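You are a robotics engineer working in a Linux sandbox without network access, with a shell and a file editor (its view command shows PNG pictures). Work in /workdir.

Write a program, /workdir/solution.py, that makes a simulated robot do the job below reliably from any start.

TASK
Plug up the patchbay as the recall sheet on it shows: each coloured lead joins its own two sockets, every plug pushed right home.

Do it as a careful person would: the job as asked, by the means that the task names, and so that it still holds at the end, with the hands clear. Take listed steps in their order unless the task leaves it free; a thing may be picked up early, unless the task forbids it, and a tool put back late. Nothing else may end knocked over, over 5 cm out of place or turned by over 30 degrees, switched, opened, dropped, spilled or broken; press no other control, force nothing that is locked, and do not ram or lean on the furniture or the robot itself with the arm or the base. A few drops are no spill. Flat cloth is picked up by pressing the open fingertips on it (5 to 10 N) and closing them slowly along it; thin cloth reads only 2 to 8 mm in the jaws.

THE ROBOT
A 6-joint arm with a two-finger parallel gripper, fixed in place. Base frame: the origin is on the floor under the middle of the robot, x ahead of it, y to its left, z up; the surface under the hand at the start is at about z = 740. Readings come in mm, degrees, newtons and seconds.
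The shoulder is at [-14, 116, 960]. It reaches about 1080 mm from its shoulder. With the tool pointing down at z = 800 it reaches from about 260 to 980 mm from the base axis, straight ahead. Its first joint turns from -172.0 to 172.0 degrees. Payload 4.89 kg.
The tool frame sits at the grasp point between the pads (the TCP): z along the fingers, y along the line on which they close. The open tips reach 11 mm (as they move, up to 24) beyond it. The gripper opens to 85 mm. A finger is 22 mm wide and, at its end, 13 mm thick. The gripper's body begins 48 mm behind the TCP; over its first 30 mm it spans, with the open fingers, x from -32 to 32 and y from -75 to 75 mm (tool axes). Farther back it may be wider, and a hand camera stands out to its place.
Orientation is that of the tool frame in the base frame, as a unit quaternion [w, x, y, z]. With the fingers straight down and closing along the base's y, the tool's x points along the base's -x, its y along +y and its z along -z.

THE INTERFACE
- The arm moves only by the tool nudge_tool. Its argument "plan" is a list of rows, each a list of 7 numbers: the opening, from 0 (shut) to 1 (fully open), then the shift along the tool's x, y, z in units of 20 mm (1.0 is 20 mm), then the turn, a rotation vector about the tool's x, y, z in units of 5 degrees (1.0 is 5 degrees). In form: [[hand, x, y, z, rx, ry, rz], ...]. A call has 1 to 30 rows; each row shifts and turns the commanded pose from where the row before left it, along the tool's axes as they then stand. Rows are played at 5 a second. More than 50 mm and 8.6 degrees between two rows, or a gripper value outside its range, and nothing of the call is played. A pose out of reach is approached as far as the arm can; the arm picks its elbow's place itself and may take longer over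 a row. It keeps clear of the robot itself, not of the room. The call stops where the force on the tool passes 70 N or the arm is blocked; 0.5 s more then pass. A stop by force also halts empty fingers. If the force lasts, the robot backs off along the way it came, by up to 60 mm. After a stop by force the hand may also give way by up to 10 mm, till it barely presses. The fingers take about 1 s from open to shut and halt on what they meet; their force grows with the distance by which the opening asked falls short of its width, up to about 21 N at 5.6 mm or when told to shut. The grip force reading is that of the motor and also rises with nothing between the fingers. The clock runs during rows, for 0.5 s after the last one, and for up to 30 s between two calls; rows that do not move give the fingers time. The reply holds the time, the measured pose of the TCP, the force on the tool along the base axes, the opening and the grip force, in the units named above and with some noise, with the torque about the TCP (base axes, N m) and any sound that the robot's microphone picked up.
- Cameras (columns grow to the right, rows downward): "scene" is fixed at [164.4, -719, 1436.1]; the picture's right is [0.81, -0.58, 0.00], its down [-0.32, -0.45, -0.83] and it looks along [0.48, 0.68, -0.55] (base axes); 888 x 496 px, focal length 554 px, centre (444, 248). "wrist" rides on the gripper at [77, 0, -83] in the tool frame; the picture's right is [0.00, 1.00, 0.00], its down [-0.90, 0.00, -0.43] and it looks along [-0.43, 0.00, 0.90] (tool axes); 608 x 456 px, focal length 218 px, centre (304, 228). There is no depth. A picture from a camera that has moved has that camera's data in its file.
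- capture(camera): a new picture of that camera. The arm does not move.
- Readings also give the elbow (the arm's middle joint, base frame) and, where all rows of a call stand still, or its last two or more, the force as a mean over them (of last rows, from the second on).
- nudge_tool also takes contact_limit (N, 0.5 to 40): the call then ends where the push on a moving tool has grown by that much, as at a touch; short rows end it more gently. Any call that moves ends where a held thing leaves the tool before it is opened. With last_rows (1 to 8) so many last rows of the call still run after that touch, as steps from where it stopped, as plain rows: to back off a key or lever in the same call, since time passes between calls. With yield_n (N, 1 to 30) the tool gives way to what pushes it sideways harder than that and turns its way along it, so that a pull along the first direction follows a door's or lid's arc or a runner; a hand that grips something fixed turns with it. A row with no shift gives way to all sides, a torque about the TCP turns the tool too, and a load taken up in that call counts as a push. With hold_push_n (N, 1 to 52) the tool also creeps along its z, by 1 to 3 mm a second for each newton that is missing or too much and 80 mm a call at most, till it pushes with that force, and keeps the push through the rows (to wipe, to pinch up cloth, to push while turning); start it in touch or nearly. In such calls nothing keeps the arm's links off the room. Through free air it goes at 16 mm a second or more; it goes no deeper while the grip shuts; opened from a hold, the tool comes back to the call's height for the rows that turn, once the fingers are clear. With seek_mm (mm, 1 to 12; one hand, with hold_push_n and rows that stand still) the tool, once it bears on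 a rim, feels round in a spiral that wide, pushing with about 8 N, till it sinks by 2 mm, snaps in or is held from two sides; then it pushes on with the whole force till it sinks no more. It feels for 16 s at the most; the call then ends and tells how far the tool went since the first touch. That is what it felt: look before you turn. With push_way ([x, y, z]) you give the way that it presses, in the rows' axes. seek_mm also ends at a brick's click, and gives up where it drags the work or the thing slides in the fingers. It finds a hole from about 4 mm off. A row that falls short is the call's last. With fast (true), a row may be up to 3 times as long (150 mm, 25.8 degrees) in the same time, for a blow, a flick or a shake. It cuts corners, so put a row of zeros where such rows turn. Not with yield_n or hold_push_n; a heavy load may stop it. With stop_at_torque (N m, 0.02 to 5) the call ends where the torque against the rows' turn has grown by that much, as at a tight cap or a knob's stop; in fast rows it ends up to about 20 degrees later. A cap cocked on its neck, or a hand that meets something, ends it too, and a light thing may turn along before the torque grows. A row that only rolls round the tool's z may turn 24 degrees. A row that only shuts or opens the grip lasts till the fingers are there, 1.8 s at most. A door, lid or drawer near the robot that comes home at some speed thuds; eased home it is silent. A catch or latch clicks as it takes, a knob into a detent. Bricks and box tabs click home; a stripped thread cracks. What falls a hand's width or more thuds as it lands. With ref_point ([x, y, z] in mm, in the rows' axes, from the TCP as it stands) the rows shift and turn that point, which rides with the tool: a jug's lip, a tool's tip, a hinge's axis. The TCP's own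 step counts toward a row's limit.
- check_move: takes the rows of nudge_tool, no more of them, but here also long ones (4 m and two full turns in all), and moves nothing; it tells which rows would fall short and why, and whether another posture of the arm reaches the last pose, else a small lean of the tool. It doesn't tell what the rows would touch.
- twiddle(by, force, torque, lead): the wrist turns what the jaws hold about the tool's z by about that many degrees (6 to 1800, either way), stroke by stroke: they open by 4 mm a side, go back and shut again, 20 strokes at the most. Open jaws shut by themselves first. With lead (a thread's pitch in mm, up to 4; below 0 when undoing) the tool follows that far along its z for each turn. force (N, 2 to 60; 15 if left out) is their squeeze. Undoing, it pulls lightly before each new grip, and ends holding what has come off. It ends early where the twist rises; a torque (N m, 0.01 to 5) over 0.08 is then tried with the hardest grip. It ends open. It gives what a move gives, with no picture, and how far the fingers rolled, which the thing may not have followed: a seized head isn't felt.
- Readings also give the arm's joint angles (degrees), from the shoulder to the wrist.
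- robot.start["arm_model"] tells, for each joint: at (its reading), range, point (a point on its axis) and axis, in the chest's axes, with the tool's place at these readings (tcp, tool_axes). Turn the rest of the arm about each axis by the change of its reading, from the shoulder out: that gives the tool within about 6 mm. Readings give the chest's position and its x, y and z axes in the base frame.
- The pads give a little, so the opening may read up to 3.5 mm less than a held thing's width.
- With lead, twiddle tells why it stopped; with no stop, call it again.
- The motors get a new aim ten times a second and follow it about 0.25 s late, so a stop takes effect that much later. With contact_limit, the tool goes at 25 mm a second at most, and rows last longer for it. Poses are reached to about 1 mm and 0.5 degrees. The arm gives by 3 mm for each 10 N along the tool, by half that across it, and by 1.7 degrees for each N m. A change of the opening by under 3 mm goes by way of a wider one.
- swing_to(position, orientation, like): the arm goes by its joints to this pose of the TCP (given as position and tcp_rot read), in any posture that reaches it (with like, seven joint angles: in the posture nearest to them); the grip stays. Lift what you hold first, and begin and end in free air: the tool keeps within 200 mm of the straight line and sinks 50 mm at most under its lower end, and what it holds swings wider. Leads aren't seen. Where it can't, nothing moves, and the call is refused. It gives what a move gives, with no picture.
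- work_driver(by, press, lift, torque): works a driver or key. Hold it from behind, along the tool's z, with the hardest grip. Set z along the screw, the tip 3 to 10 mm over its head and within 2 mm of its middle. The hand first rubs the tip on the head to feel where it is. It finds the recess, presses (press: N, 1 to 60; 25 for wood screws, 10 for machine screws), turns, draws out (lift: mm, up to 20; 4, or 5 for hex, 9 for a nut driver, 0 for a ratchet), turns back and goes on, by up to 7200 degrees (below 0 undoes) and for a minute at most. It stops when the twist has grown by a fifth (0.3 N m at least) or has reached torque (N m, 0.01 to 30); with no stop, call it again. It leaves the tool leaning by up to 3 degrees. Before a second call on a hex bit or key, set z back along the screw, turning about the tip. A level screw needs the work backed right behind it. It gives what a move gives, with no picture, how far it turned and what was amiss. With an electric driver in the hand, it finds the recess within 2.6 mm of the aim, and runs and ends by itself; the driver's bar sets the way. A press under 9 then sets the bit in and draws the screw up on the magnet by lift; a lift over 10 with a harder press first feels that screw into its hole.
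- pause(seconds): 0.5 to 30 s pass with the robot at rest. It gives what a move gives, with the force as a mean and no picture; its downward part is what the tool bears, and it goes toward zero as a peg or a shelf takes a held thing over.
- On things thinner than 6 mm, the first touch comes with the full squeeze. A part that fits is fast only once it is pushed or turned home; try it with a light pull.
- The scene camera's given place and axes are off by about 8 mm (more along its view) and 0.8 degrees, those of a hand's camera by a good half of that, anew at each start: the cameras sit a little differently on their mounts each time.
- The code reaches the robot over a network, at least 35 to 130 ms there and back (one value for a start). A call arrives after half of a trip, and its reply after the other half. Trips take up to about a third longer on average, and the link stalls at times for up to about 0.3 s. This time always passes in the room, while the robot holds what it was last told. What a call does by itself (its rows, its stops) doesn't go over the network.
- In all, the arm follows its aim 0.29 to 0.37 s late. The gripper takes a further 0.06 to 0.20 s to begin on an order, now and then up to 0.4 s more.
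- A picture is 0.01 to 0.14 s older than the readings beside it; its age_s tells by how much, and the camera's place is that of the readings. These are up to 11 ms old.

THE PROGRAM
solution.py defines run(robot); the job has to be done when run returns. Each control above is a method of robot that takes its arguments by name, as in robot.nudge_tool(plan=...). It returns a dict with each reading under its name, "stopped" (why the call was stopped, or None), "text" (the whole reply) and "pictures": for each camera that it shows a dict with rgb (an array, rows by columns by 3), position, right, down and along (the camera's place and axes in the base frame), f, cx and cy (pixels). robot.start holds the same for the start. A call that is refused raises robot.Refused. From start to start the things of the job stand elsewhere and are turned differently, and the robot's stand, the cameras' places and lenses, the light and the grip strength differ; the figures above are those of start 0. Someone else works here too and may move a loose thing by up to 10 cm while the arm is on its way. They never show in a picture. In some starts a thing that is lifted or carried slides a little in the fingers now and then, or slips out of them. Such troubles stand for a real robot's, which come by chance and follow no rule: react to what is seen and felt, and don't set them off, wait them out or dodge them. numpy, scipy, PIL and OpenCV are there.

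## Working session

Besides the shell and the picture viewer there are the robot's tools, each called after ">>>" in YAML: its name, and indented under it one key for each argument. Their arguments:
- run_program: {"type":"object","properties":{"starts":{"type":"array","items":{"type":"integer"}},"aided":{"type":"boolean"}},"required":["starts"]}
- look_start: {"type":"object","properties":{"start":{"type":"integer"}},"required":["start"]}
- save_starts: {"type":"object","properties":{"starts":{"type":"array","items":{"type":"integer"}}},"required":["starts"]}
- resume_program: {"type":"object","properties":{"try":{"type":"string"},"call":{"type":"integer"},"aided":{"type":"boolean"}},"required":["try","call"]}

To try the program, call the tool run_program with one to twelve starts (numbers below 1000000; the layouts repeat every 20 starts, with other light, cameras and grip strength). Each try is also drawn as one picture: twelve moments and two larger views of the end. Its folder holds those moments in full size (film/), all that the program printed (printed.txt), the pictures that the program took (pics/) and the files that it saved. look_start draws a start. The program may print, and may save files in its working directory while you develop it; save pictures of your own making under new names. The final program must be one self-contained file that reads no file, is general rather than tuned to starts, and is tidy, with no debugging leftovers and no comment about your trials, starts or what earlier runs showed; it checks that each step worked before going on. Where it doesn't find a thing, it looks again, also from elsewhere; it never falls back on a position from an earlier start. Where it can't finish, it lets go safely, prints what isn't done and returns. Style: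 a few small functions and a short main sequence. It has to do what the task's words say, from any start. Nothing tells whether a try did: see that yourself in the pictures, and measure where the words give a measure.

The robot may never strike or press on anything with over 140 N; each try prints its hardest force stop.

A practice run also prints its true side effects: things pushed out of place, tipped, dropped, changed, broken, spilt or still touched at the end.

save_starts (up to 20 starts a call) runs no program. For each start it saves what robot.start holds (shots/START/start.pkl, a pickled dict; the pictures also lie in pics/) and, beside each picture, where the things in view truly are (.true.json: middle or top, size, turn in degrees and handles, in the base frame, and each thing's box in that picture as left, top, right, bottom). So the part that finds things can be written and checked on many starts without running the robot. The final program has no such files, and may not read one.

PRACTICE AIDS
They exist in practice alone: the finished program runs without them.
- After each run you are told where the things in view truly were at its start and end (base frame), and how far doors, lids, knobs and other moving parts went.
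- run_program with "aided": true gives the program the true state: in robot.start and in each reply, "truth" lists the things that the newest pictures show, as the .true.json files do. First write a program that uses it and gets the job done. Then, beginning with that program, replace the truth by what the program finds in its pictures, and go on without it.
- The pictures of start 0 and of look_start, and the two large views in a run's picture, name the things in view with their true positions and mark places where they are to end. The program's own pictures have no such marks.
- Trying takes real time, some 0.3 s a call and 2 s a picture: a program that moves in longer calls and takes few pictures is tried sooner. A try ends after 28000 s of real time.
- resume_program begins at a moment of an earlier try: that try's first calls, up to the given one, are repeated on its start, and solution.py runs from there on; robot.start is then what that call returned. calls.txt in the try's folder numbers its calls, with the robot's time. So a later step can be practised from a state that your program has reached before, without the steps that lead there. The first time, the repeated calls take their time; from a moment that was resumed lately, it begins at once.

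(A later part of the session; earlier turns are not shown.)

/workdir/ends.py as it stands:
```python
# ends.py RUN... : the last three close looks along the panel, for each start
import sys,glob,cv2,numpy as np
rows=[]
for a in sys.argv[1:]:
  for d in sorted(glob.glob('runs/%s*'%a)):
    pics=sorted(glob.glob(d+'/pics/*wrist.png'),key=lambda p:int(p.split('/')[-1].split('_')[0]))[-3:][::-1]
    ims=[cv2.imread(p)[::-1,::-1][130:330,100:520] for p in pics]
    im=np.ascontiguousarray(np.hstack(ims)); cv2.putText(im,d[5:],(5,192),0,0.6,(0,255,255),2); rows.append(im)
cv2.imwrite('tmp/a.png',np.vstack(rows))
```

>>> run_program:
  starts: [360,361,362,363,364,365,366,367,368,369,370,371]
  aided: false

```text
start 360: the program ran to its end; ended at 859 s after 420 calls; force stops 0; side effects: none; picture: runs/041_start360/film.png
truly, at the start (base frame, mm): green patch lead middle [644.0, 296.0, 743.0]; green jack plug middle [772.0, 334.0, 747.0], turned -84.0 degrees; green jack plug middle [792.0, 292.0, 747.0], turned -84.0 degrees; red patch lead middle [574.0, 190.0, 743.0]; red jack plug middle [719.0, 222.0, 747.0], turned -86.0 degrees; red jack plug middle [706.0, 177.0, 747.0], turned -86.0 degrees; white patch lead middle [580.0, 95.0, 743.0]; white jack plug middle [713.0, 99.0, 747.0], turned -98.0 degrees; white jack plug middle [723.0, 53.0, 747.0], turned -98.0 degrees; yellow patch lead middle [587.0, 8.0, 743.0]; yellow jack plug middle [735.0, 8.0, 747.0], turned -98.0 degrees; yellow jack plug middle [713.0, -34.0, 747.0], turned -98.0 degrees; blue patch lead middle [573.0, -93.0, 743.0]; blue jack plug middle [706.0, -96.0, 747.0], turned -101.0 degrees; blue jack plug middle [713.0, -142.0, 747.0], turned -101.0 degrees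; pink patch lead middle [593.0, -206.0, 743.0]
truly, at the end (base frame, mm): green patch lead middle [676.0, 118.0, 802.0]; green jack plug middle [807.0, 99.0, 852.0], turned -89.0 degrees; green jack plug middle [807.0, 124.0, 802.0], turned -89.0 degrees; red patch lead middle [676.0, 85.0, 799.0]; red jack plug middle [807.0, 150.0, 852.0], turned -89.0 degrees; red jack plug middle [809.0, 21.0, 802.0], turned -89.0 degrees; white patch lead middle [674.0, 52.0, 810.0]; white jack plug middle [808.0, 47.0, 852.0], turned -89.0 degrees; white jack plug middle [808.0, 72.0, 802.0], turned -89.0 degrees; yellow patch lead middle [681.0, -43.0, 789.0]; yellow jack plug middle [809.0, -5.0, 852.0], turned -89.0 degrees; yellow jack plug middle [811.0, -83.0, 802.0], turned -89.0 degrees; blue patch lead middle [689.0, -124.0, 804.0]; blue jack plug middle [812.0, -187.0, 802.0], turned -89.0 degrees; blue jack plug middle [810.0, -58.0, 852.0], turned -89.0 degrees; pink patch lead middle [683.0, -87.0, 790.0]
Every lead is plugged as the sheet shows.

start 361: the program ran to its end; ended at 869 s after 397 calls; force stops 0; side effects: none; picture: runs/041_start361/film.png
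truly, at the start (base frame, mm): green patch lead middle [534.0, 254.0, 745.0]; green jack plug middle [664.0, 288.0, 747.0], turned -82.0 degrees; green jack plug middle [680.0, 253.0, 747.0], turned -83.0 degrees; red patch lead middle [512.0, 193.0, 745.0]; red jack plug middle [654.0, 176.0, 747.0], turned -109.0 degrees; red jack plug middle [640.0, 139.0, 747.0], turned -103.0 degrees; white patch lead middle [484.0, 24.0, 743.0]; white jack plug middle [612.0, 62.0, 747.0], turned -83.0 degrees; white jack plug middle [632.0, 20.0, 747.0], turned -83.0 degrees; yellow patch lead middle [490.0, -51.0, 743.0]; yellow jack plug middle [638.0, -43.0, 747.0], turned -95.0 degrees; yellow jack plug middle [619.0, -86.0, 747.0], turned -95.0 degrees; blue patch lead middle [481.0, -164.0, 743.0]; blue jack plug middle [611.0, -136.0, 747.0], turned -88.0 degrees; blue jack plug middle [628.0, -179.0, 747.0], turned -88.0 degrees; pink patch lead middle [444.0, -295.0, 744.0]
truly, at the end (base frame, mm): green patch lead middle [563.0, 46.0, 818.0]; green jack plug middle [698.0, 34.0, 852.0], turned -91.0 degrees; green jack plug middle [698.0, 60.0, 802.0], turned -91.0 degrees; red patch lead middle [572.0, 25.0, 805.0]; red jack plug middle [699.0, 86.0, 852.0], turned 89.0 degrees; red jack plug middle [696.0, -44.0, 802.0], turned 89.0 degrees; white patch lead middle [570.0, 18.0, 801.0]; white jack plug middle [697.0, -17.0, 852.0], turned -92.0 degrees; white jack plug middle [697.0, 8.0, 802.0], turned -91.0 degrees; yellow patch lead middle [566.0, -102.0, 789.0]; yellow jack plug middle [696.0, -70.0, 852.0], turned -91.0 degrees; yellow jack plug middle [694.0, -148.0, 802.0], turned -91.0 degrees; blue patch lead middle [569.0, -178.0, 814.0]; blue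 jack plug middle [694.0, -122.0, 852.0], turned 89.0 degrees; blue jack plug middle [692.0, -251.0, 802.0], turned 88.0 degrees; pink patch lead middle [565.0, -145.0, 790.0]
Every lead is plugged as the sheet shows.

start 362: the program ran to its end; ended at 845 s after 426 calls; force stops 0; side effects: none; picture: runs/041_start362/film.png
truly, at the start (base frame, mm): green patch lead middle [453.0, 204.0, 743.0]; green jack plug middle [577.0, 249.0, 747.0], turned -80.0 degrees; green jack plug middle [601.0, 209.0, 747.0], turned -80.0 degrees; red patch lead middle [387.0, 122.0, 743.0]; red jack plug middle [534.0, 142.0, 747.0], turned -91.0 degrees; red jack plug middle [518.0, 98.0, 747.0], turned -91.0 degrees; white patch lead middle [369.0, 48.0, 743.0]; white jack plug middle [505.0, 59.0, 747.0], turned -90.0 degrees; white jack plug middle [509.0, 30.0, 747.0], turned -86.0 degrees; yellow patch lead middle [432.0, -66.0, 745.0]; yellow jack plug middle [579.0, -65.0, 747.0], turned 93.0 degrees; yellow jack plug middle [551.0, -109.0, 749.0], turned 64.0 degrees; blue patch lead middle [418.0, -138.0, 743.0]; blue jack plug middle [551.0, -135.0, 747.0], turned -99.0 degrees; blue jack plug middle [560.0, -180.0, 747.0], turned -99.0 degrees; pink patch lead middle [398.0, -225.0, 743.0]
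truly, at the end (base frame, mm): green patch lead middle [553.0, 74.0, 810.0]; green jack plug middle [680.0, 32.0, 852.0], turned -98.0 degrees; green jack plug middle [684.0, 57.0, 802.0], turned -97.0 degrees; red patch lead middle [557.0, 45.0, 808.0]; red jack plug middle [671.0, -46.0, 802.0], turned -98.0 degrees; red jack plug middle [687.0, 83.0, 852.0], turned -97.0 degrees; white patch lead middle [551.0, 28.0, 802.0]; white jack plug middle [674.0, -20.0, 852.0], turned -98.0 degrees; white jack plug middle [677.0, 6.0, 802.0], turned -97.0 degrees; yellow patch lead middle [532.0, -96.0, 830.0]; yellow jack plug middle [657.0, -149.0, 802.0], turned 82.0 degrees; yellow jack plug middle [667.0, -72.0, 852.0], turned 83.0 degrees; blue patch lead middle [531.0, -171.0, 805.0]; blue jack plug middle [644.0, -252.0, 802.0], turned -98.0 degrees; blue jack plug middle [661.0, -123.0, 852.0], turned -97.0 degrees; pink patch lead middle [538.0, -82.0, 821.0]
Every lead is plugged as the sheet shows.

start 363: the program ran to its end; ended at 818 s after 409 calls; force stops 0; side effects: none; picture: runs/041_start363/film.png
truly, at the start (base frame, mm): green patch lead middle [506.0, 226.0, 743.0]; green jack plug middle [635.0, 198.0, 747.0], turned -112.0 degrees; green jack plug middle [634.0, 151.0, 747.0], turned -112.0 degrees; red patch lead middle [407.0, 41.0, 743.0]; red jack plug middle [552.0, 71.0, 747.0], turned -87.0 degrees; red jack plug middle [539.0, 26.0, 747.0], turned -87.0 degrees; white patch lead middle [449.0, -36.0, 743.0]; white jack plug middle [582.0, -37.0, 747.0], turned -100.0 degrees; white jack plug middle [589.0, -83.0, 747.0], turned -100.0 degrees; yellow patch lead middle [392.0, -223.0, 743.0]; yellow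 jack plug middle [516.0, -139.0, 747.0], turned -63.0 degrees; yellow jack plug middle [513.0, -175.0, 747.0], turned -58.0 degrees; blue patch lead middle [445.0, -324.0, 747.0]; blue jack plug middle [568.0, -278.0, 747.0], turned 115.0 degrees; blue jack plug middle [585.0, -317.0, 749.0], turned 85.0 degrees; pink patch lead middle [412.0, -338.0, 743.0]
truly, at the end (base frame, mm): green patch lead middle [531.0, -46.0, 799.0]; green jack plug middle [660.0, -71.0, 852.0], turned -91.0 degrees; green jack plug middle [660.0, -45.0, 802.0], turned -90.0 degrees; red patch lead middle [530.0, -80.0, 795.0]; red jack plug middle [660.0, -19.0, 852.0], turned -90.0 degrees; red jack plug middle [660.0, -149.0, 802.0], turned -90.0 degrees; white patch lead middle [526.0, -116.0, 811.0]; white jack plug middle [660.0, -123.0, 852.0], turned -91.0 degrees; white jack plug middle [660.0, -97.0, 802.0], turned -90.0 degrees; yellow patch lead middle [530.0, -210.0, 789.0]; yellow jack plug middle [660.0, -175.0, 852.0], turned -90.0 degrees; yellow jack plug middle [659.0, -253.0, 802.0], turned -90.0 degrees; blue patch lead middle [535.0, -281.0, 814.0]; blue jack plug middle [659.0, -227.0, 852.0], turned 90.0 degrees; blue jack plug middle [659.0, -357.0, 802.0], turned 89.0 degrees; pink patch lead middle [531.0, -255.0, 790.0]
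Every lead is plugged as the sheet shows.

start 364: the program ran to its end; ended at 910 s after 440 calls; force stops 0; side effects: none; picture: runs/041_start364/film.png
truly, at the start (base frame, mm): green patch lead middle [712.0, 128.0, 743.0]; green jack plug middle [823.0, 200.0, 747.0], turned -66.0 degrees; green jack plug middle [856.0, 167.0, 747.0], turned -66.0 degrees; red patch lead middle [615.0, 32.0, 743.0]; red jack plug middle [749.0, 95.0, 747.0], turned -70.0 degrees; red jack plug middle [744.0, 56.0, 747.0], turned -71.0 degrees; white patch lead middle [668.0, -34.0, 743.0]; white jack plug middle [795.0, 5.0, 747.0], turned -83.0 degrees; white jack plug middle [816.0, -37.0, 747.0], turned -83.0 degrees; yellow patch lead middle [612.0, -156.0, 744.0]; yellow jack plug middle [745.0, -87.0, 747.0], turned -71.0 degrees; yellow jack plug middle [741.0, -135.0, 747.0], turned -72.0 degrees; blue patch lead middle [630.0, -195.0, 745.0]; blue jack plug middle [762.0, -183.0, 747.0], turned -91.0 degrees; blue jack plug middle [775.0, -220.0, 747.0], turned -92.0 degrees; pink patch lead middle [654.0, -299.0, 743.0]
truly, at the end (base frame, mm): green patch lead middle [735.0, -15.0, 800.0]; green jack plug middle [866.0, -33.0, 852.0], turned -89.0 degrees; green jack plug middle [865.0, -7.0, 802.0], turned -88.0 degrees; red patch lead middle [735.0, -47.0, 798.0]; red jack plug middle [865.0, 19.0, 852.0], turned -89.0 degrees; red jack plug middle [868.0, -111.0, 802.0], turned -89.0 degrees; white patch lead middle [733.0, -80.0, 810.0]; white jack plug middle [867.0, -85.0, 852.0], turned -89.0 degrees; white jack plug middle [867.0, -59.0, 802.0], turned -88.0 degrees; yellow patch lead middle [742.0, -161.0, 802.0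]; yellow jack plug middle [870.0, -215.0, 802.0], turned -89.0 degrees; yellow jack plug middle [869.0, -137.0, 852.0], turned -88.0 degrees; blue patch lead middle [741.0, -256.0, 800.0]; blue jack plug middle [873.0, -319.0, 802.0], turned 91.0 degrees; blue jack plug middle [870.0, -189.0, 852.0], turned 91.0 degrees; pink patch lead middle [742.0, -224.0, 792.0]
Every lead is plugged as the sheet shows.

start 365: the program ran to its end; ended at 816 s after 380 calls; force stops 0; side effects: none; picture: runs/041_start365/film.png
truly, at the start (base frame, mm): green patch lead middle [651.0, 100.0, 743.0]; green jack plug middle [757.0, 173.0, 747.0], turned -57.0 degrees; green jack plug middle [794.0, 145.0, 747.0], turned -57.0 degrees; red patch lead middle [517.0, 15.0, 743.0]; red jack plug middle [658.0, 61.0, 747.0], turned -80.0 degrees; red jack plug middle [650.0, 15.0, 747.0], turned -80.0 degrees; white patch lead middle [533.0, -72.0, 743.0]; white jack plug middle [663.0, -46.0, 747.0], turned -89.0 degrees; white jack plug middle [680.0, -90.0, 747.0], turned -89.0 degrees; yellow patch lead middle [543.0, -199.0, 743.0]; yellow jack plug middle [685.0, -154.0, 747.0], turned -80.0 degrees; yellow jack plug middle [676.0, -200.0, 747.0], turned -80.0 degrees; blue patch lead middle [530.0, -277.0, 743.0]; blue jack plug middle [662.0, -255.0, 747.0], turned -90.0 degrees; blue jack plug middle [677.0, -299.0, 747.0], turned -90.0 degrees; pink patch lead middle [505.0, -372.0, 745.0]
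truly, at the end (base frame, mm): green patch lead middle [627.0, 6.0, 789.0]; green jack plug middle [755.0, 3.0, 802.0], turned -91.0 degrees; green jack plug middle [754.0, -23.0, 852.0], turned -91.0 degrees; red patch lead middle [632.0, -18.0, 806.0]; red jack plug middle [752.0, -100.0, 802.0], turned -92.0 degrees; red jack plug middle [756.0, 29.0, 852.0], turned -91.0 degrees; white patch lead middle [628.0, -35.0, 801.0]; white jack plug middle [753.0, -74.0, 852.0], turned -92.0 degrees; white jack plug middle [754.0, -49.0, 802.0], turned -91.0 degrees; yellow patch lead middle [622.0, -156.0, 789.0]; yellow jack plug middle [752.0, -127.0, 852.0], turned -92.0 degrees; yellow jack plug middle [750.0, -205.0, 802.0], turned -91.0 degrees; blue patch lead middle [633.0, -219.0, 807.0]; blue jack plug middle [750.0, -179.0, 852.0], turned -91.0 degrees; blue jack plug middle [747.0, -308.0, 802.0], turned -92.0 degrees; pink patch lead middle [624.0, -200.0, 786.0]
Every lead is plugged as the sheet shows.

start 366: the program ran to its end; ended at 950 s after 458 calls; force stops 0; side effects: none; picture: runs/041_start366/film.png
truly, at the start (base frame, mm): green patch lead middle [522.0, 305.0, 743.0]; green jack plug middle [655.0, 312.0, 747.0], turned -97.0 degrees; green jack plug middle [666.0, 267.0, 747.0], turned -97.0 degrees; red patch lead middle [487.0, 161.0, 743.0]; red jack plug middle [635.0, 158.0, 747.0], turned -99.0 degrees; red jack plug middle [613.0, 117.0, 747.0], turned -99.0 degrees; white patch lead middle [424.0, 6.0, 743.0]; white jack plug middle [549.0, 51.0, 747.0], turned -80.0 degrees; white jack plug middle [573.0, 10.0, 747.0], turned -80.0 degrees; yellow patch lead middle [433.0, -93.0, 743.0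]; yellow jack plug middle [577.0, -55.0, 747.0], turned -83.0 degrees; yellow jack plug middle [566.0, -101.0, 747.0], turned -83.0 degrees; blue patch lead middle [444.0, -162.0, 743.0]; blue jack plug middle [576.0, -148.0, 747.0], turned -94.0 degrees; blue jack plug middle [589.0, -193.0, 747.0], turned -94.0 degrees; pink patch lead middle [448.0, -237.0, 743.0]
truly, at the end (base frame, mm): green patch lead middle [620.0, 88.0, 792.0]; green jack plug middle [743.0, 81.0, 852.0], turned -99.0 degrees; green jack plug middle [747.0, 107.0, 802.0], turned -99.0 degrees; red patch lead middle [620.0, 109.0, 800.0]; red jack plug middle [731.0, 4.0, 802.0], turned -99.0 degrees; red jack plug middle [751.0, 133.0, 852.0], turned -99.0 degrees; white patch lead middle [611.0, 59.0, 792.0]; white jack plug middle [735.0, 30.0, 852.0], turned -99.0 degrees; white jack plug middle [739.0, 55.0, 802.0], turned -98.0 degrees; yellow patch lead middle [604.0, -28.0, 791.0]; yellow jack plug middle [727.0, -22.0, 852.0], turned -98.0 degrees; yellow jack plug middle [715.0, -98.0, 802.0], turned -99.0 degrees; blue patch lead middle [583.0, -106.0, 796.0]; blue jack plug middle [719.0, -73.0, 852.0], turned -99.0 degrees; blue jack plug middle [699.0, -201.0, 802.0], turned -99.0 degrees; pink patch lead middle [595.0, -71.0, 789.0]
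Every lead is plugged as the sheet shows.

start 367: the program ran to its end; ended at 1520 s after 855 calls; force stops 0; side effects: none; picture: runs/041_start367/film.png
truly, at the start (base frame, mm): green patch lead middle [566.0, 95.0, 746.0]; green jack plug middle [671.0, 171.0, 747.0], turned -67.0 degrees; green jack plug middle [708.0, 142.0, 747.0], turned -62.0 degrees; red patch lead middle [545.0, 70.0, 744.0]; red jack plug middle [693.0, 78.0, 747.0], turned -96.0 degrees; red jack plug middle [673.0, 30.0, 747.0], turned -97.0 degrees; white patch lead middle [505.0, -68.0, 743.0]; white jack plug middle [638.0, -55.0, 747.0], turned -94.0 degrees; white jack plug middle [650.0, -100.0, 747.0], turned -94.0 degrees; yellow patch lead middle [507.0, -134.0, 743.0]; yellow jack plug middle [654.0, -149.0, 747.0], turned -104.0 degrees; yellow jack plug middle [628.0, -188.0, 747.0], turned -104.0 degrees; blue patch lead middle [514.0, -219.0, 743.0]; blue jack plug middle [644.0, -243.0, 747.0], turned -111.0 degrees; blue jack plug middle [644.0, -290.0, 747.0], turned -111.0 degrees; pink patch lead middle [532.0, -372.0, 743.0]
truly, at the end (base frame, mm): green patch lead middle [641.0, 22.0, 795.0]; green jack plug middle [765.0, -15.0, 852.0], turned -93.0 degrees; green jack plug middle [766.0, 11.0, 802.0], turned -92.0 degrees; red patch lead middle [651.0, -5.0, 803.0]; red jack plug middle [763.0, -92.0, 802.0], turned 87.0 degrees; red jack plug middle [768.0, 37.0, 852.0], turned 88.0 degrees; white patch lead middle [629.0, -16.0, 760.0]; white jack plug middle [718.0, -106.0, 748.0], turned -138.0 degrees; white jack plug middle [765.0, -41.0, 802.0], turned -92.0 degrees; yellow patch lead middle [632.0, -149.0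, 789.0]; yellow jack plug middle [762.0, -119.0, 852.0], turned -92.0 degrees; yellow jack plug middle [759.0, -197.0, 802.0], turned -92.0 degrees; blue patch lead middle [631.0, -218.0, 793.0]; blue jack plug middle [760.0, -171.0, 852.0], turned -92.0 degrees; blue jack plug middle [756.0, -301.0, 802.0], turned -92.0 degrees; pink patch lead middle [630.0, -196.0, 794.0]
Not plugged right home: white

start 368: the program ran to its end; ended at 985 s after 477 calls; force stops 0; side effects: none; picture: runs/041_start368/film.png
truly, at the start (base frame, mm): green patch lead middle [668.0, 276.0, 743.0]; green jack plug middle [777.0, 351.0, 747.0], turned -65.0 degrees; green jack plug middle [810.0, 318.0, 747.0], turned -65.0 degrees; red patch lead middle [602.0, 132.0, 744.0]; red jack plug middle [733.0, 200.0, 747.0], turned -70.0 degrees; red jack plug middle [732.0, 160.0, 747.0], turned -69.0 degrees; white patch lead middle [618.0, 102.0, 746.0]; white jack plug middle [747.0, 90.0, 747.0], turned -104.0 degrees; white jack plug middle [759.0, 57.0, 747.0], turned -101.0 degrees; yellow patch lead middle [594.0, 26.0, 743.0]; yellow jack plug middle [741.0, 10.0, 747.0], turned -105.0 degrees; yellow jack plug middle [714.0, -29.0, 747.0], turned -105.0 degrees; blue patch lead middle [585.0, -110.0, 743.0]; blue jack plug middle [714.0, -79.0, 747.0], turned -86.0 degrees; blue jack plug middle [733.0, -122.0, 747.0], turned -86.0 degrees; pink patch lead middle [585.0, -154.0, 747.0]
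truly, at the end (base frame, mm): green patch lead middle [737.0, 84.0, 791.0]; green jack plug middle [860.0, 84.0, 852.0], turned -96.0 degrees; green jack plug middle [863.0, 110.0, 802.0], turned -95.0 degrees; red patch lead middle [738.0, 103.0, 799.0]; red jack plug middle [852.0, 7.0, 802.0], turned -96.0 degrees; red jack plug middle [865.0, 136.0, 852.0], turned -96.0 degrees; white patch lead middle [731.0, 55.0, 790.0]; white jack plug middle [855.0, 33.0, 852.0], turned -96.0 degrees; white jack plug middle [857.0, 58.0, 802.0], turned -95.0 degrees; yellow patch lead middle [718.0, -42.0, 788.0]; yellow jack plug middle [850.0, -19.0, 852.0], turned -96.0 degrees; yellow jack plug middle [842.0, -97.0, 802.0], turned -96.0 degrees; blue patch lead middle [721.0, -119.0, 793.0]; blue jack plug middle [832.0, -200.0, 802.0], turned -96.0 degrees; blue jack plug middle [845.0, -71.0, 852.0], turned -95.0 degrees; pink patch lead middle [715.0, -100.0, 799.0]
Every lead is plugged as the sheet shows.

start 369: the program ran to its end; ended at 897 s after 430 calls; force stops 0; side effects: none; picture: runs/041_start369/film.png
truly, at the start (base frame, mm): green patch lead middle [407.0, 282.0, 743.0]; green jack plug middle [540.0, 289.0, 747.0], turned -97.0 degrees; green jack plug middle [551.0, 243.0, 747.0], turned -97.0 degrees; red patch lead middle [431.0, 172.0, 743.0]; red jack plug middle [579.0, 190.0, 747.0], turned -91.0 degrees; red jack plug middle [562.0, 147.0, 747.0], turned -91.0 degrees; white patch lead middle [427.0, 100.0, 743.0]; white jack plug middle [560.0, 114.0, 747.0], turned -94.0 degrees; white jack plug middle [572.0, 68.0, 747.0], turned -94.0 degrees; yellow patch lead middle [393.0, 36.0, 743.0]; yellow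 jack plug middle [538.0, 3.0, 747.0], turned -111.0 degrees; yellow jack plug middle [507.0, -32.0, 747.0], turned -111.0 degrees; blue patch lead middle [427.0, -88.0, 743.0]; blue jack plug middle [560.0, -88.0, 747.0], turned -100.0 degrees; blue jack plug middle [568.0, -134.0, 747.0], turned -100.0 degrees; pink patch lead middle [396.0, -201.0, 743.0]
truly, at the end (base frame, mm): green patch lead middle [508.0, 28.0, 789.0]; green jack plug middle [635.0, 59.0, 802.0], turned -83.0 degrees; green jack plug middle [638.0, 33.0, 852.0], turned -83.0 degrees; red patch lead middle [510.0, 8.0, 793.0]; red jack plug middle [631.0, 84.0, 852.0], turned -83.0 degrees; red jack plug middle [647.0, -45.0, 802.0], turned -83.0 degrees; white patch lead middle [509.0, -26.0, 811.0]; white jack plug middle [644.0, -19.0, 852.0], turned -84.0 degrees; white jack plug middle [641.0, 7.0, 802.0], turned -83.0 degrees; yellow patch lead middle [532.0, -120.0, 793.0]; yellow jack plug middle [650.0, -71.0, 852.0], turned 97.0 degrees; yellow jack plug middle [659.0, -148.0, 802.0], turned 96.0 degrees; blue patch lead middle [534.0, -202.0, 800.0]; blue jack plug middle [671.0, -251.0, 802.0], turned 97.0 degrees; blue jack plug middle [656.0, -122.0, 852.0], turned 97.0 degrees; pink patch lead middle [529.0, -162.0, 794.0]
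Every lead is plugged as the sheet shows.

start 370: the program ran to its end; ended at 1006 s after 478 calls; force stops 0; side effects: none; picture: runs/041_start370/film.png
truly, at the start (base frame, mm): green patch lead middle [577.0, 304.0, 743.0]; green jack plug middle [710.0, 302.0, 747.0], turned -101.0 degrees; green jack plug middle [717.0, 256.0, 747.0], turned -101.0 degrees; red patch lead middle [544.0, 140.0, 745.0]; red jack plug middle [686.0, 188.0, 747.0], turned -78.0 degrees; red jack plug middle [675.0, 145.0, 747.0], turned -78.0 degrees; white patch lead middle [488.0, 89.0, 745.0]; white jack plug middle [619.0, 99.0, 747.0], turned -93.0 degrees; white jack plug middle [634.0, 57.0, 747.0], turned -95.0 degrees; yellow patch lead middle [541.0, -30.0, 743.0]; yellow jack plug middle [683.0, 16.0, 747.0], turned -80.0 degrees; yellow jack plug middle [674.0, -30.0, 747.0], turned -80.0 degrees; blue patch lead middle [510.0, -126.0, 743.0]; blue jack plug middle [644.0, -96.0, 747.0], turned -84.0 degrees; blue jack plug middle [654.0, -138.0, 747.0], turned -86.0 degrees; pink patch lead middle [516.0, -202.0, 743.0]
truly, at the end (base frame, mm): green patch lead middle [609.0, 25.0, 804.0]; green jack plug middle [741.0, 32.0, 852.0], turned -85.0 degrees; green jack plug middle [739.0, 58.0, 802.0], turned -84.0 degrees; red patch lead middle [608.0, 7.0, 808.0]; red jack plug middle [736.0, 83.0, 852.0], turned -84.0 degrees; red jack plug middle [748.0, -46.0, 802.0], turned -85.0 degrees; white patch lead middle [612.0, -13.0, 803.0]; white jack plug middle [746.0, -20.0, 852.0], turned -85.0 degrees; white jack plug middle [743.0, 6.0, 802.0], turned -84.0 degrees; yellow patch lead middle [628.0, -101.0, 802.0]; yellow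 jack plug middle [758.0, -149.0, 802.0], turned -85.0 degrees; yellow jack plug middle [750.0, -72.0, 852.0], turned -84.0 degrees; blue patch lead middle [639.0, -187.0, 811.0]; blue jack plug middle [755.0, -124.0, 852.0], turned 96.0 degrees; blue jack plug middle [767.0, -253.0, 802.0], turned 95.0 degrees; pink patch lead middle [631.0, -163.0, 789.0]
Every lead is plugged as the sheet shows.

start 371: the program ran to its end; ended at 885 s after 426 calls; force stops 0; side effects: none; picture: runs/041_start371/film.png
truly, at the start (base frame, mm): green patch lead middle [402.0, 121.0, 744.0]; green jack plug middle [508.0, 196.0, 747.0], turned -65.0 degrees; green jack plug middle [547.0, 166.0, 747.0], turned -69.0 degrees; red patch lead middle [420.0, 73.0, 745.0]; red jack plug middle [570.0, 80.0, 747.0], turned -92.0 degrees; red jack plug middle [548.0, 41.0, 747.0], turned -94.0 degrees; white patch lead middle [379.0, -45.0, 743.0]; white jack plug middle [507.0, -12.0, 747.0], turned -85.0 degrees; white jack plug middle [527.0, -54.0, 747.0], turned -85.0 degrees; yellow patch lead middle [392.0, -112.0, 743.0]; yellow jack plug middle [540.0, -105.0, 747.0], turned -96.0 degrees; yellow jack plug middle [519.0, -147.0, 747.0], turned -96.0 degrees; blue patch lead middle [411.0, -197.0, 743.0]; blue jack plug middle [544.0, -190.0, 747.0], turned -97.0 degrees; blue jack plug middle [554.0, -236.0, 747.0], turned -97.0 degrees; pink patch lead middle [401.0, -320.0, 743.0]
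truly, at the end (base frame, mm): green patch lead middle [521.0, 33.0, 800.0]; green jack plug middle [650.0, 10.0, 852.0], turned -94.0 degrees; green jack plug middle [652.0, 36.0, 802.0], turned -93.0 degrees; red patch lead middle [518.0, 15.0, 806.0]; red jack plug middle [645.0, -68.0, 802.0], turned 86.0 degrees; red jack plug middle [653.0, 62.0, 852.0], turned 87.0 degrees; white patch lead middle [513.0, -25.0, 810.0]; white jack plug middle [647.0, -42.0, 852.0], turned -94.0 degrees; white jack plug middle [648.0, -16.0, 802.0], turned -93.0 degrees; yellow patch lead middle [512.0, -120.0, 789.0]; yellow jack plug middle [643.0, -94.0, 852.0], turned -94.0 degrees; yellow jack plug middle [638.0, -171.0, 802.0], turned -94.0 degrees; blue patch lead middle [517.0, -198.0, 808.0]; blue jack plug middle [632.0, -275.0, 802.0], turned 86.0 degrees; blue jack plug middle [640.0, -146.0, 852.0], turned 87.0 degrees; pink patch lead middle [511.0, -164.0, 789.0]
Every lead is plugged as the sheet shows.
```

View /workdir/runs/041_start367/film.png

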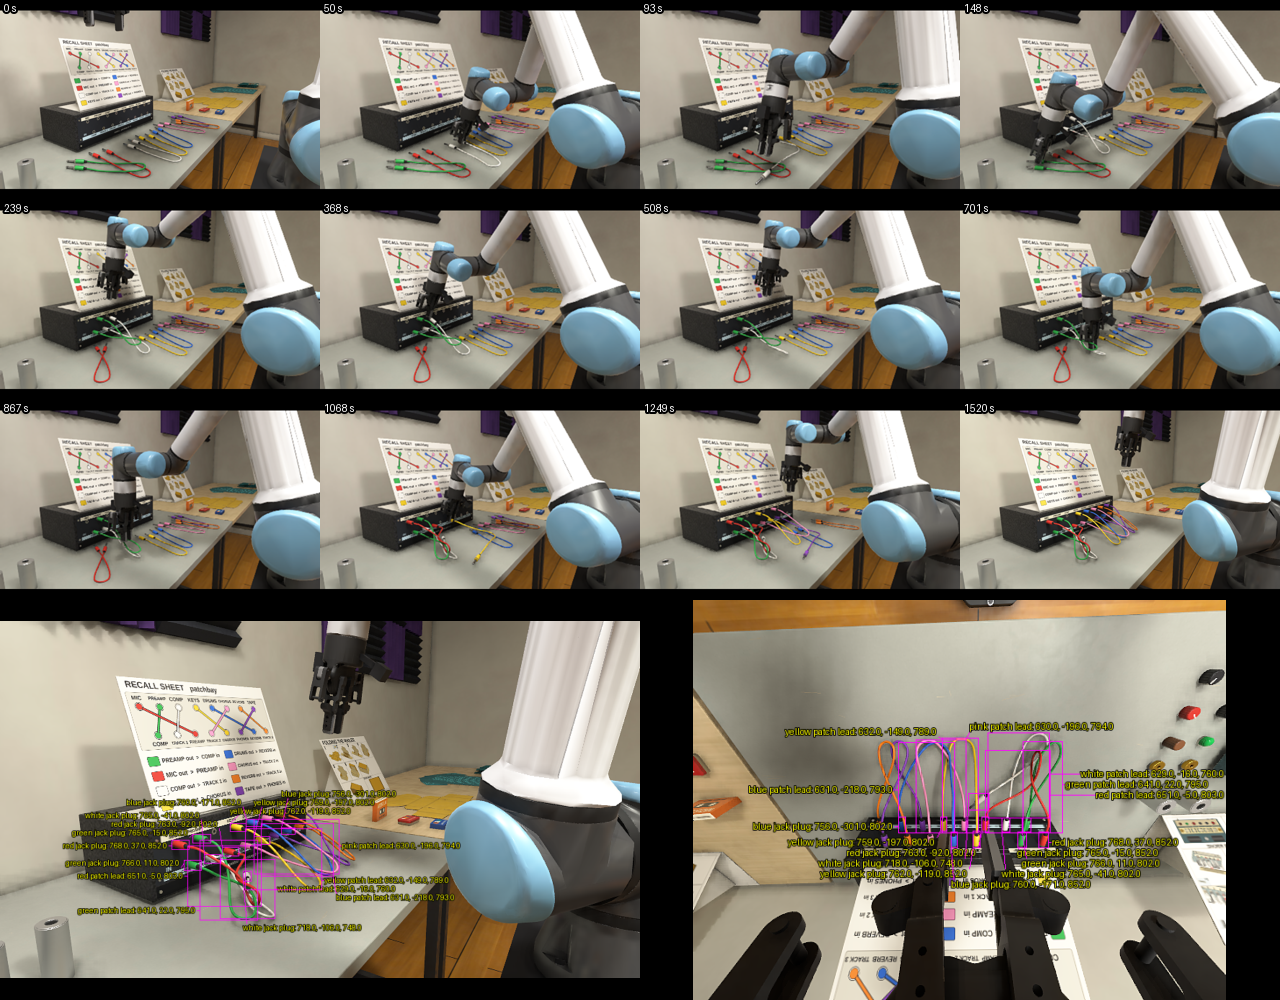

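```bash
cd /workdir && python3 ends.py 041; ls runs/041_start367/pics | wc -l; head -5 runs/041_start367/calls.txt; cat pm.py; sed -n 319,560p solution.py
```

```text
452
1 2.1 s nudge_tool
2 2.2 s capture
3 7.0 s nudge_tool
4 7.1 s capture
5 9.2 s nudge_tool
import sys,glob,cv2,numpy as np
# pm.py run cols scale call...  (call numbers as in log: nearest capture at or before)
run=glob.glob('runs/%s*'%sys.argv[1])[0]; cols=int(sys.argv[2]); sc=float(sys.argv[3])
caps=[int(l.split()[0]) for l in open(run+'/calls.txt') if 'capture' in l]
pics=[p for p in sorted(glob.glob(run+'/pics/*.png'),key=lambda p:int(p.split('/')[-1].split('_')[0])) if not p.split('/')[-1].startswith('000')]
caps=caps[-len(pics):]
ims=[]
for a in sys.argv[4:]:
    i=max(k for k,c in enumerate(caps) if c<=int(a)); im=cv2.imread(pics[i])
    if 'wrist' in pics[i]: im=np.ascontiguousarray(im[::-1,::-1][(0 if a.startswith('+') else 100):])
    else: im=cv2.resize(im,(608,340),interpolation=cv2.INTER_AREA)
    im=cv2.resize(im,None,fx=sc,fy=sc,interpolation=cv2.INTER_CUBIC if sc>1 else cv2.INTER_AREA)
    cv2.putText(im,str(caps[i]),(5,18),0,0.6,(0,255,255),2); ims.append(im)
H=max(i.shape[0] for i in ims); W=max(i.shape[1] for i in ims)
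ims=[np.pad(i,((0,H-i.shape[0]+2),(0,W-i.shape[1]+2),(0,0))) for i in ims]
while len(ims)%cols: ims.append(ims[0]*0)
cv2.imwrite('tmp/a.png',np.vstack([np.hstack(ims[i:i+cols]) for i in range(0,len(ims),cols)]))
    scale = paint.view.f / np.linalg.norm(plug.middle - paint.view.eye)
    way = (outer - inner) / np.linalg.norm(outer - inner, axis=1, keepdims=True)
    steps = np.arange(-reach * scale - 1, reach * scale + 1, 0.1)
    line = inner[:, None] + steps[:, None] * way[:, None]
    profile = ndimage.map_coordinates(strength, [line[..., 1], line[..., 0]], order=1)
    fall = -ndimage.gaussian_filter1d(profile, 6, order=1, mode="nearest")
    best = (fall * np.exp(-0.5 * (steps / (reach * scale)) ** 2)).argmax(1)
    for _ in range(8):
        best = np.clip(best + np.sign(np.gradient(fall, axis=1)[range(len(best)), best]).astype(int), 0, len(steps) - 1)
    sharp = (fall[range(len(best)), best] > 0.006 * profile.max(1) + 0.1) & (best > 3) & (best < len(steps) - 4)
    bleed = 0.07 if plug.colour == "white" else 0.28
    return inner + (steps[best, None] + bleed) * way, way, sharp


def fit_plug(paints, guess, doubt, used=np.full(len(EDGES), True)):
    """Fit a plug's outline to the views, trusting the guess within `doubt`; its score is the share that fits."""
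    plug, strengths = guess, [p.strength(guess.colour) for p in paints]
    used, doubt = np.tile(used, len(paints)), np.array(doubt, float)
    for reach in (5, 2.5, 1.5):
        edges = [find_edges(p, s, plug, reach) for p, s in zip(paints, strengths)]
        sharp = np.concatenate([e[2] for e in edges]) & used

        def misses(pose):
            off = [((p.view.pixel(outline(Plug(None, pose), p.view.eye)[0]) - at) * way).sum(1)
                   for p, (at, way, _) in zip(paints, edges)]
            return np.r_[np.concatenate(off)[sharp], 0.5 * (pose - guess.pose) / doubt]

        fit = least_squares(misses, plug.pose, loss="cauchy", f_scale=0.4 * reach, x_scale=doubt, max_nfev=25)
        plug = Plug(guess.colour, fit.x, (abs(fit.fun[:-5]) < 0.8).sum() / used.sum())
    return plug


def locate(far, plug, near, candidates, table):
    """A plug found in the far view, measured together with the one in the near view that matches it; or None."""
    matches = []
    for other in candidates:
        rays = np.column_stack([plug.middle - far.view.eye, near.view.eye - other.middle])
        along = np.linalg.lstsq(rays, near.view.eye - far.view.eye, rcond=None)[0]
        miss = np.linalg.norm(rays @ along - near.view.eye + far.view.eye)
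        middle = near.view.eye - along[1] * rays[:, 1]
        if miss < 6 and -8 < middle[2] - table < 80:
            matches.append((miss + 0.1 * (middle[2] - table), [*middle, other.yaw, 0]))
    if not matches:
        return None
    plug = fit_plug([far, near], Plug(plug.colour, min(matches)[1]), [6, 6, 6, 12, 6])
    return plug if plug.score > 0.5 else None


def find_cable(paint, colour, height):
    """Places where this lead lies with bare table on both sides: the points, their yaws and how clear they are."""
    view, mask, bare = paint.view, paint.cable(colour), paint.bare()
    ground = [*view.eye[:2], height] + patch_of(range(-80, 250, 2), range(-250, 250, 2)) @ turn("z", view.yaw).T
    seen = view.sample(mask, ground.reshape(-1, 250, 3))
    wide = cv2.dilate(np.uint8(cv2.blur(seen, (15, 15)) > 0.8), np.ones((61, 61)))
    points = ground[((seen > 0.6) & (wide == 0)).ravel()]
    points = np.r_[ground[:1], points[::len(points) // 3000 + 1]]
    line, pad = patch_of(range(-12, 13, 4), [0]), patch_of(range(-12, 13, 6), (8, 12, 16, 20, 24))
    yaws = np.arange(-90, 90, 10)
    scores = np.prod([[view.sample(image, points[:, None] + offsets @ turn("z", yaw).T).mean(1) for yaw in yaws]
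                      for image, offsets in ((mask, line), (bare, pad), (bare, -pad))], axis=0)
    return points, yaws[scores.argmax(0)], scores.max(0)


def off_far_end(points, root):
    """How far each point of a cable is from the place just short of its farthest reach from `root`."""
    reach = np.linalg.norm(points - root, axis=1)
    return abs(reach - reach.max() + 20)


# The hand's forward tilt on a plug, its sideways lean under a taken socket, and its openings round a plug.
TILT, ROLL, OPEN, NARROW = 20.0, 38.0, 22.0, 18.0
# Where a plug sits in the hand, in level axes at the TCP, and the corners of the hand in its own axes.
GRIP = Plug(None, [5.0, 0, -20.5, 0, 0])
HAND = np.array([(x, side * y, z) for side in (-1, 1) for x, y, z in [
    (-11, 25, 22), (11, 25, 22), (-18, 50, -25), (18, 50, -25), (-32, 45, -48), (32, 45, -48), (100, 45, -75)]])
# The least distance of the wrist from the shoulder that keeps the arm clear of the robot's body.
FOLDED = 303.0


def grip_for(lean):
    """How a plug is to be held; a hand that leans must tilt further, or its body meets the rack's top edge."""
    return Plug(None, GRIP.pose + [0, 0, 0, 0, -5]) if lean else GRIP


def hand_pose(grip, plug, roll=0.0):
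    """The TCP's pose that puts a plug, held as in `grip`, at the pose of `plug`, the hand leaning right by `roll`."""
    level = plug.axes() @ turn("x", roll) @ grip.axes().T
    return plug.middle - level @ grip.middle, level @ tool_rot(0, TILT)


def wrist_at(pos, rot):
    """Where the arm's wrist is at this pose, from the first joint's axis at shoulder height."""
    return pos - 242 * rot[:, 2] - [60, 0, 960]


def in_reach(pos, rot):
    """The position, shifted toward or away from the robot if the arm can't stretch or fold that far."""
    wrist = wrist_at(pos, rot)
    least, most = np.sqrt(max(FOLDED ** 2 - wrist[2] ** 2, 0)), np.hypot(100 + np.sqrt(805 ** 2 - wrist[2] ** 2), 134)
    out = np.hypot(*wrist[:2])
    return pos + (np.clip(out, least, most) / out - 1) * wrist * [1, 1, 0]


def heading_of(rot):
    return np.degrees(np.arctan2(-rot[0, 1], rot[1, 1]))


def misfit(rot, plug):
    """How unfit for its socket a plug is in a hand turned like this: 0, a little if held upright, much if backward."""
    ahead, _, up = tool_rot(0, TILT) @ rot.T @ plug.axis
    return 1.5 if ahead < 0 else 0.5 if up > 0.17 else 0


def twist_at(pos, rot):
    """The angle of the arm's last joint at this pose."""
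    x, y, _ = wrist_at(pos, rot)
    return wrap(heading_of(rot) + np.degrees(np.arctan2(134, np.hypot(x, y)) - np.arctan2(y, x)))


def can_reach(pos, rot):
    return np.allclose(in_reach(pos, rot), pos) and np.hypot(*pos[:2]) > 290 and abs(twist_at(pos, rot)) < 163


def the_long_way(poses):
    """The poses after the first, with one put between two wherever the last joint has far to turn."""
    for (pos, rot), (next_pos, next_rot) in pairwise(poses):
        twist = twist_at(next_pos, next_rot) - twist_at(pos, rot)
        if abs(twist) > 140:
            yield (pos + next_pos) / 2, turn("z", twist / 2) @ rot
        yield next_pos, next_rot


class Arm:
    """The arm's latest readings, and straight moves of the TCP in the base frame."""

    def __init__(self, robot):
        self.robot, self.opening, self.snaps = robot, 85.0, 0
        self.note(robot.start)
        picture, level = robot.start["pictures"]["wrist"], tool_rot(0, TILT) @ self.rot.T
        self.camera = {k: level @ picture[k] for k in ("right", "down", "along")}
        self.camera["position"] = level @ (picture["position"] - self.pos)

    def note(self, reply):
        w, x, y, z = reply["tcp_rot"]
        self.pos, self.rot = np.array(reply["position"]), Rotation.from_quat([x, y, z, w]).as_matrix()
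        self.force, self.width = np.array(reply["ft_force"]), reply["grip_width"]
        self.snaps += "snap" in str(reply.get("heard"))
        return reply

    def play(self, rows, **options):
        """Play rows; False if the robot stopped them."""
        return not self.note(self.robot.nudge_tool(plan=rows, **options))["stopped"]

    def follow(self, poses, step=30.0, still=0, **options):
        """Go straight from pose to pose in rows of at most `step` mm; False if stopped or fallen short."""
        rows, ends, pos, rot = [], [], self.pos, self.rot
        for next_pos, next_rot in the_long_way([(pos, rot), *poses]):
            way = in_reach(next_pos, next_rot) - pos
            twist = Rotation.from_matrix(rot.T @ next_rot).as_rotvec(degrees=True)
            count = int(np.ceil(max(np.linalg.norm(way) / step, np.linalg.norm(twist) / 8, 1)))
            for i in range(count):
                along = Rotation.from_rotvec(-twist * i / count, degrees=True).apply(rot.T @ way)
                rows.append([self.opening / 85, *(along / count / 20).tolist(), *(twist / count / 5).tolist()])
                ends.append(pos + way * (i + 1) / count)
            pos, rot = pos + way, next_rot
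        rows += [[self.opening / 85, 0, 0, 0, 0, 0, 0]] * still
        ends += [pos] * still
        for i in range(0, len(rows), 30):
            if not self.play(rows[i:i + 30], **options) or np.linalg.norm(self.pos - ends[:i + 30][-1]) > 15:
                return False
        return True

    def move(self, pos, rot=None, **options):
        return self.follow([(pos, self.rot if rot is None else rot)], **options)

    def settle(self, pos, rot):
        """Go to a pose and correct what the readings still show amiss."""
        for _ in range(4):
            self.move(pos, rot, step=10, still=1)
            if np.linalg.norm(self.pos - pos) < 0.6:
                break

    def relax(self):
        """Give way to the force on the tool."""
        if np.linalg.norm(self.force) > 3:
            self.move(self.pos + 0.15 * self.force, still=1)

    def grip(self, opening):
        self.opening = opening
        self.follow([], still=2)

    def picture(self):
        return self.robot.capture(camera="wrist")["pictures"]["wrist"]


# How far from the panel the loops of plugged leads reach.
LOOPS = 255


def lean_for(socket, taken):
    """How far the hand must lean to reach a socket past the plugs that are in; None if it can't."""
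    steps = {round((SOCKETS[socket, 1] - SOCKETS[s, 1]) / (PITCH / 2)) for s in taken}
    if socket < 8 or not steps & {-1, 1}:
        return 0.0
    return next((way * ROLL for way in (1, -1) if not steps & {way, 2 * way, 3 * way}), None)


def covered(place, patch, taken, margin):
    """How many of the leads that hang from the taken sockets pass over a place on the table."""
    spans = ([SOCKETS[s, 1] for s in ends if s in taken] for ends in patch.values())
    return sum(place[0] > -LOOPS and min(ys) - margin < place[1] < max(ys) + margin for ys in spans if ys)


def plan(patch, places, plugged, given_up):
    """The steps (colour, socket, lean) that leave the fewest leads half plugged or buried under others."""
    def next_socket(colour, taken):
        return next((s for s in patch[colour] if s not in taken and s not in given_up), None)

    @cache
    def best(taken, waiting):
        options = [(1000 * (16 - len(taken)), ())]
        for colour in patch:
            socket, others = next_socket(colour, taken), tuple(c for c in waiting if c != colour)
            if socket is None or (lean := lean_for(socket, taken)) is None or len(others) == len(waiting) > 1:
                continue
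            cost = 20 * len(others) + 10 * bool(lean)
            if colour in waiting:
                cost += 25 * (colour != waiting[-1])
            else:
                cost += sum(10 * covered(places[colour], patch, taken, margin) ** 0.5 for margin in (0, 20, 40))
                cost += 40 * covered(SOCKETS[socket], patch, taken, 0)
            half_done = next_socket(colour, taken | {socket}) is not None
            rest, steps = best(taken | {socket}, (*others, colour) if half_done else others)
            options.append((cost + rest, ((colour, socket, lean), *steps)))
        return min(options)

    return best(frozenset(plugged), tuple(c for c in plugged.values() if next_socket(c, plugged) is not None))[1]


# Heights of a plug over the table: carried past the sockets, and with its whole lead hanging free.
CARRY, HANG = 155, 460
# The bother from which a plug counts as blocked, and the gap from which it counts as not home.
```

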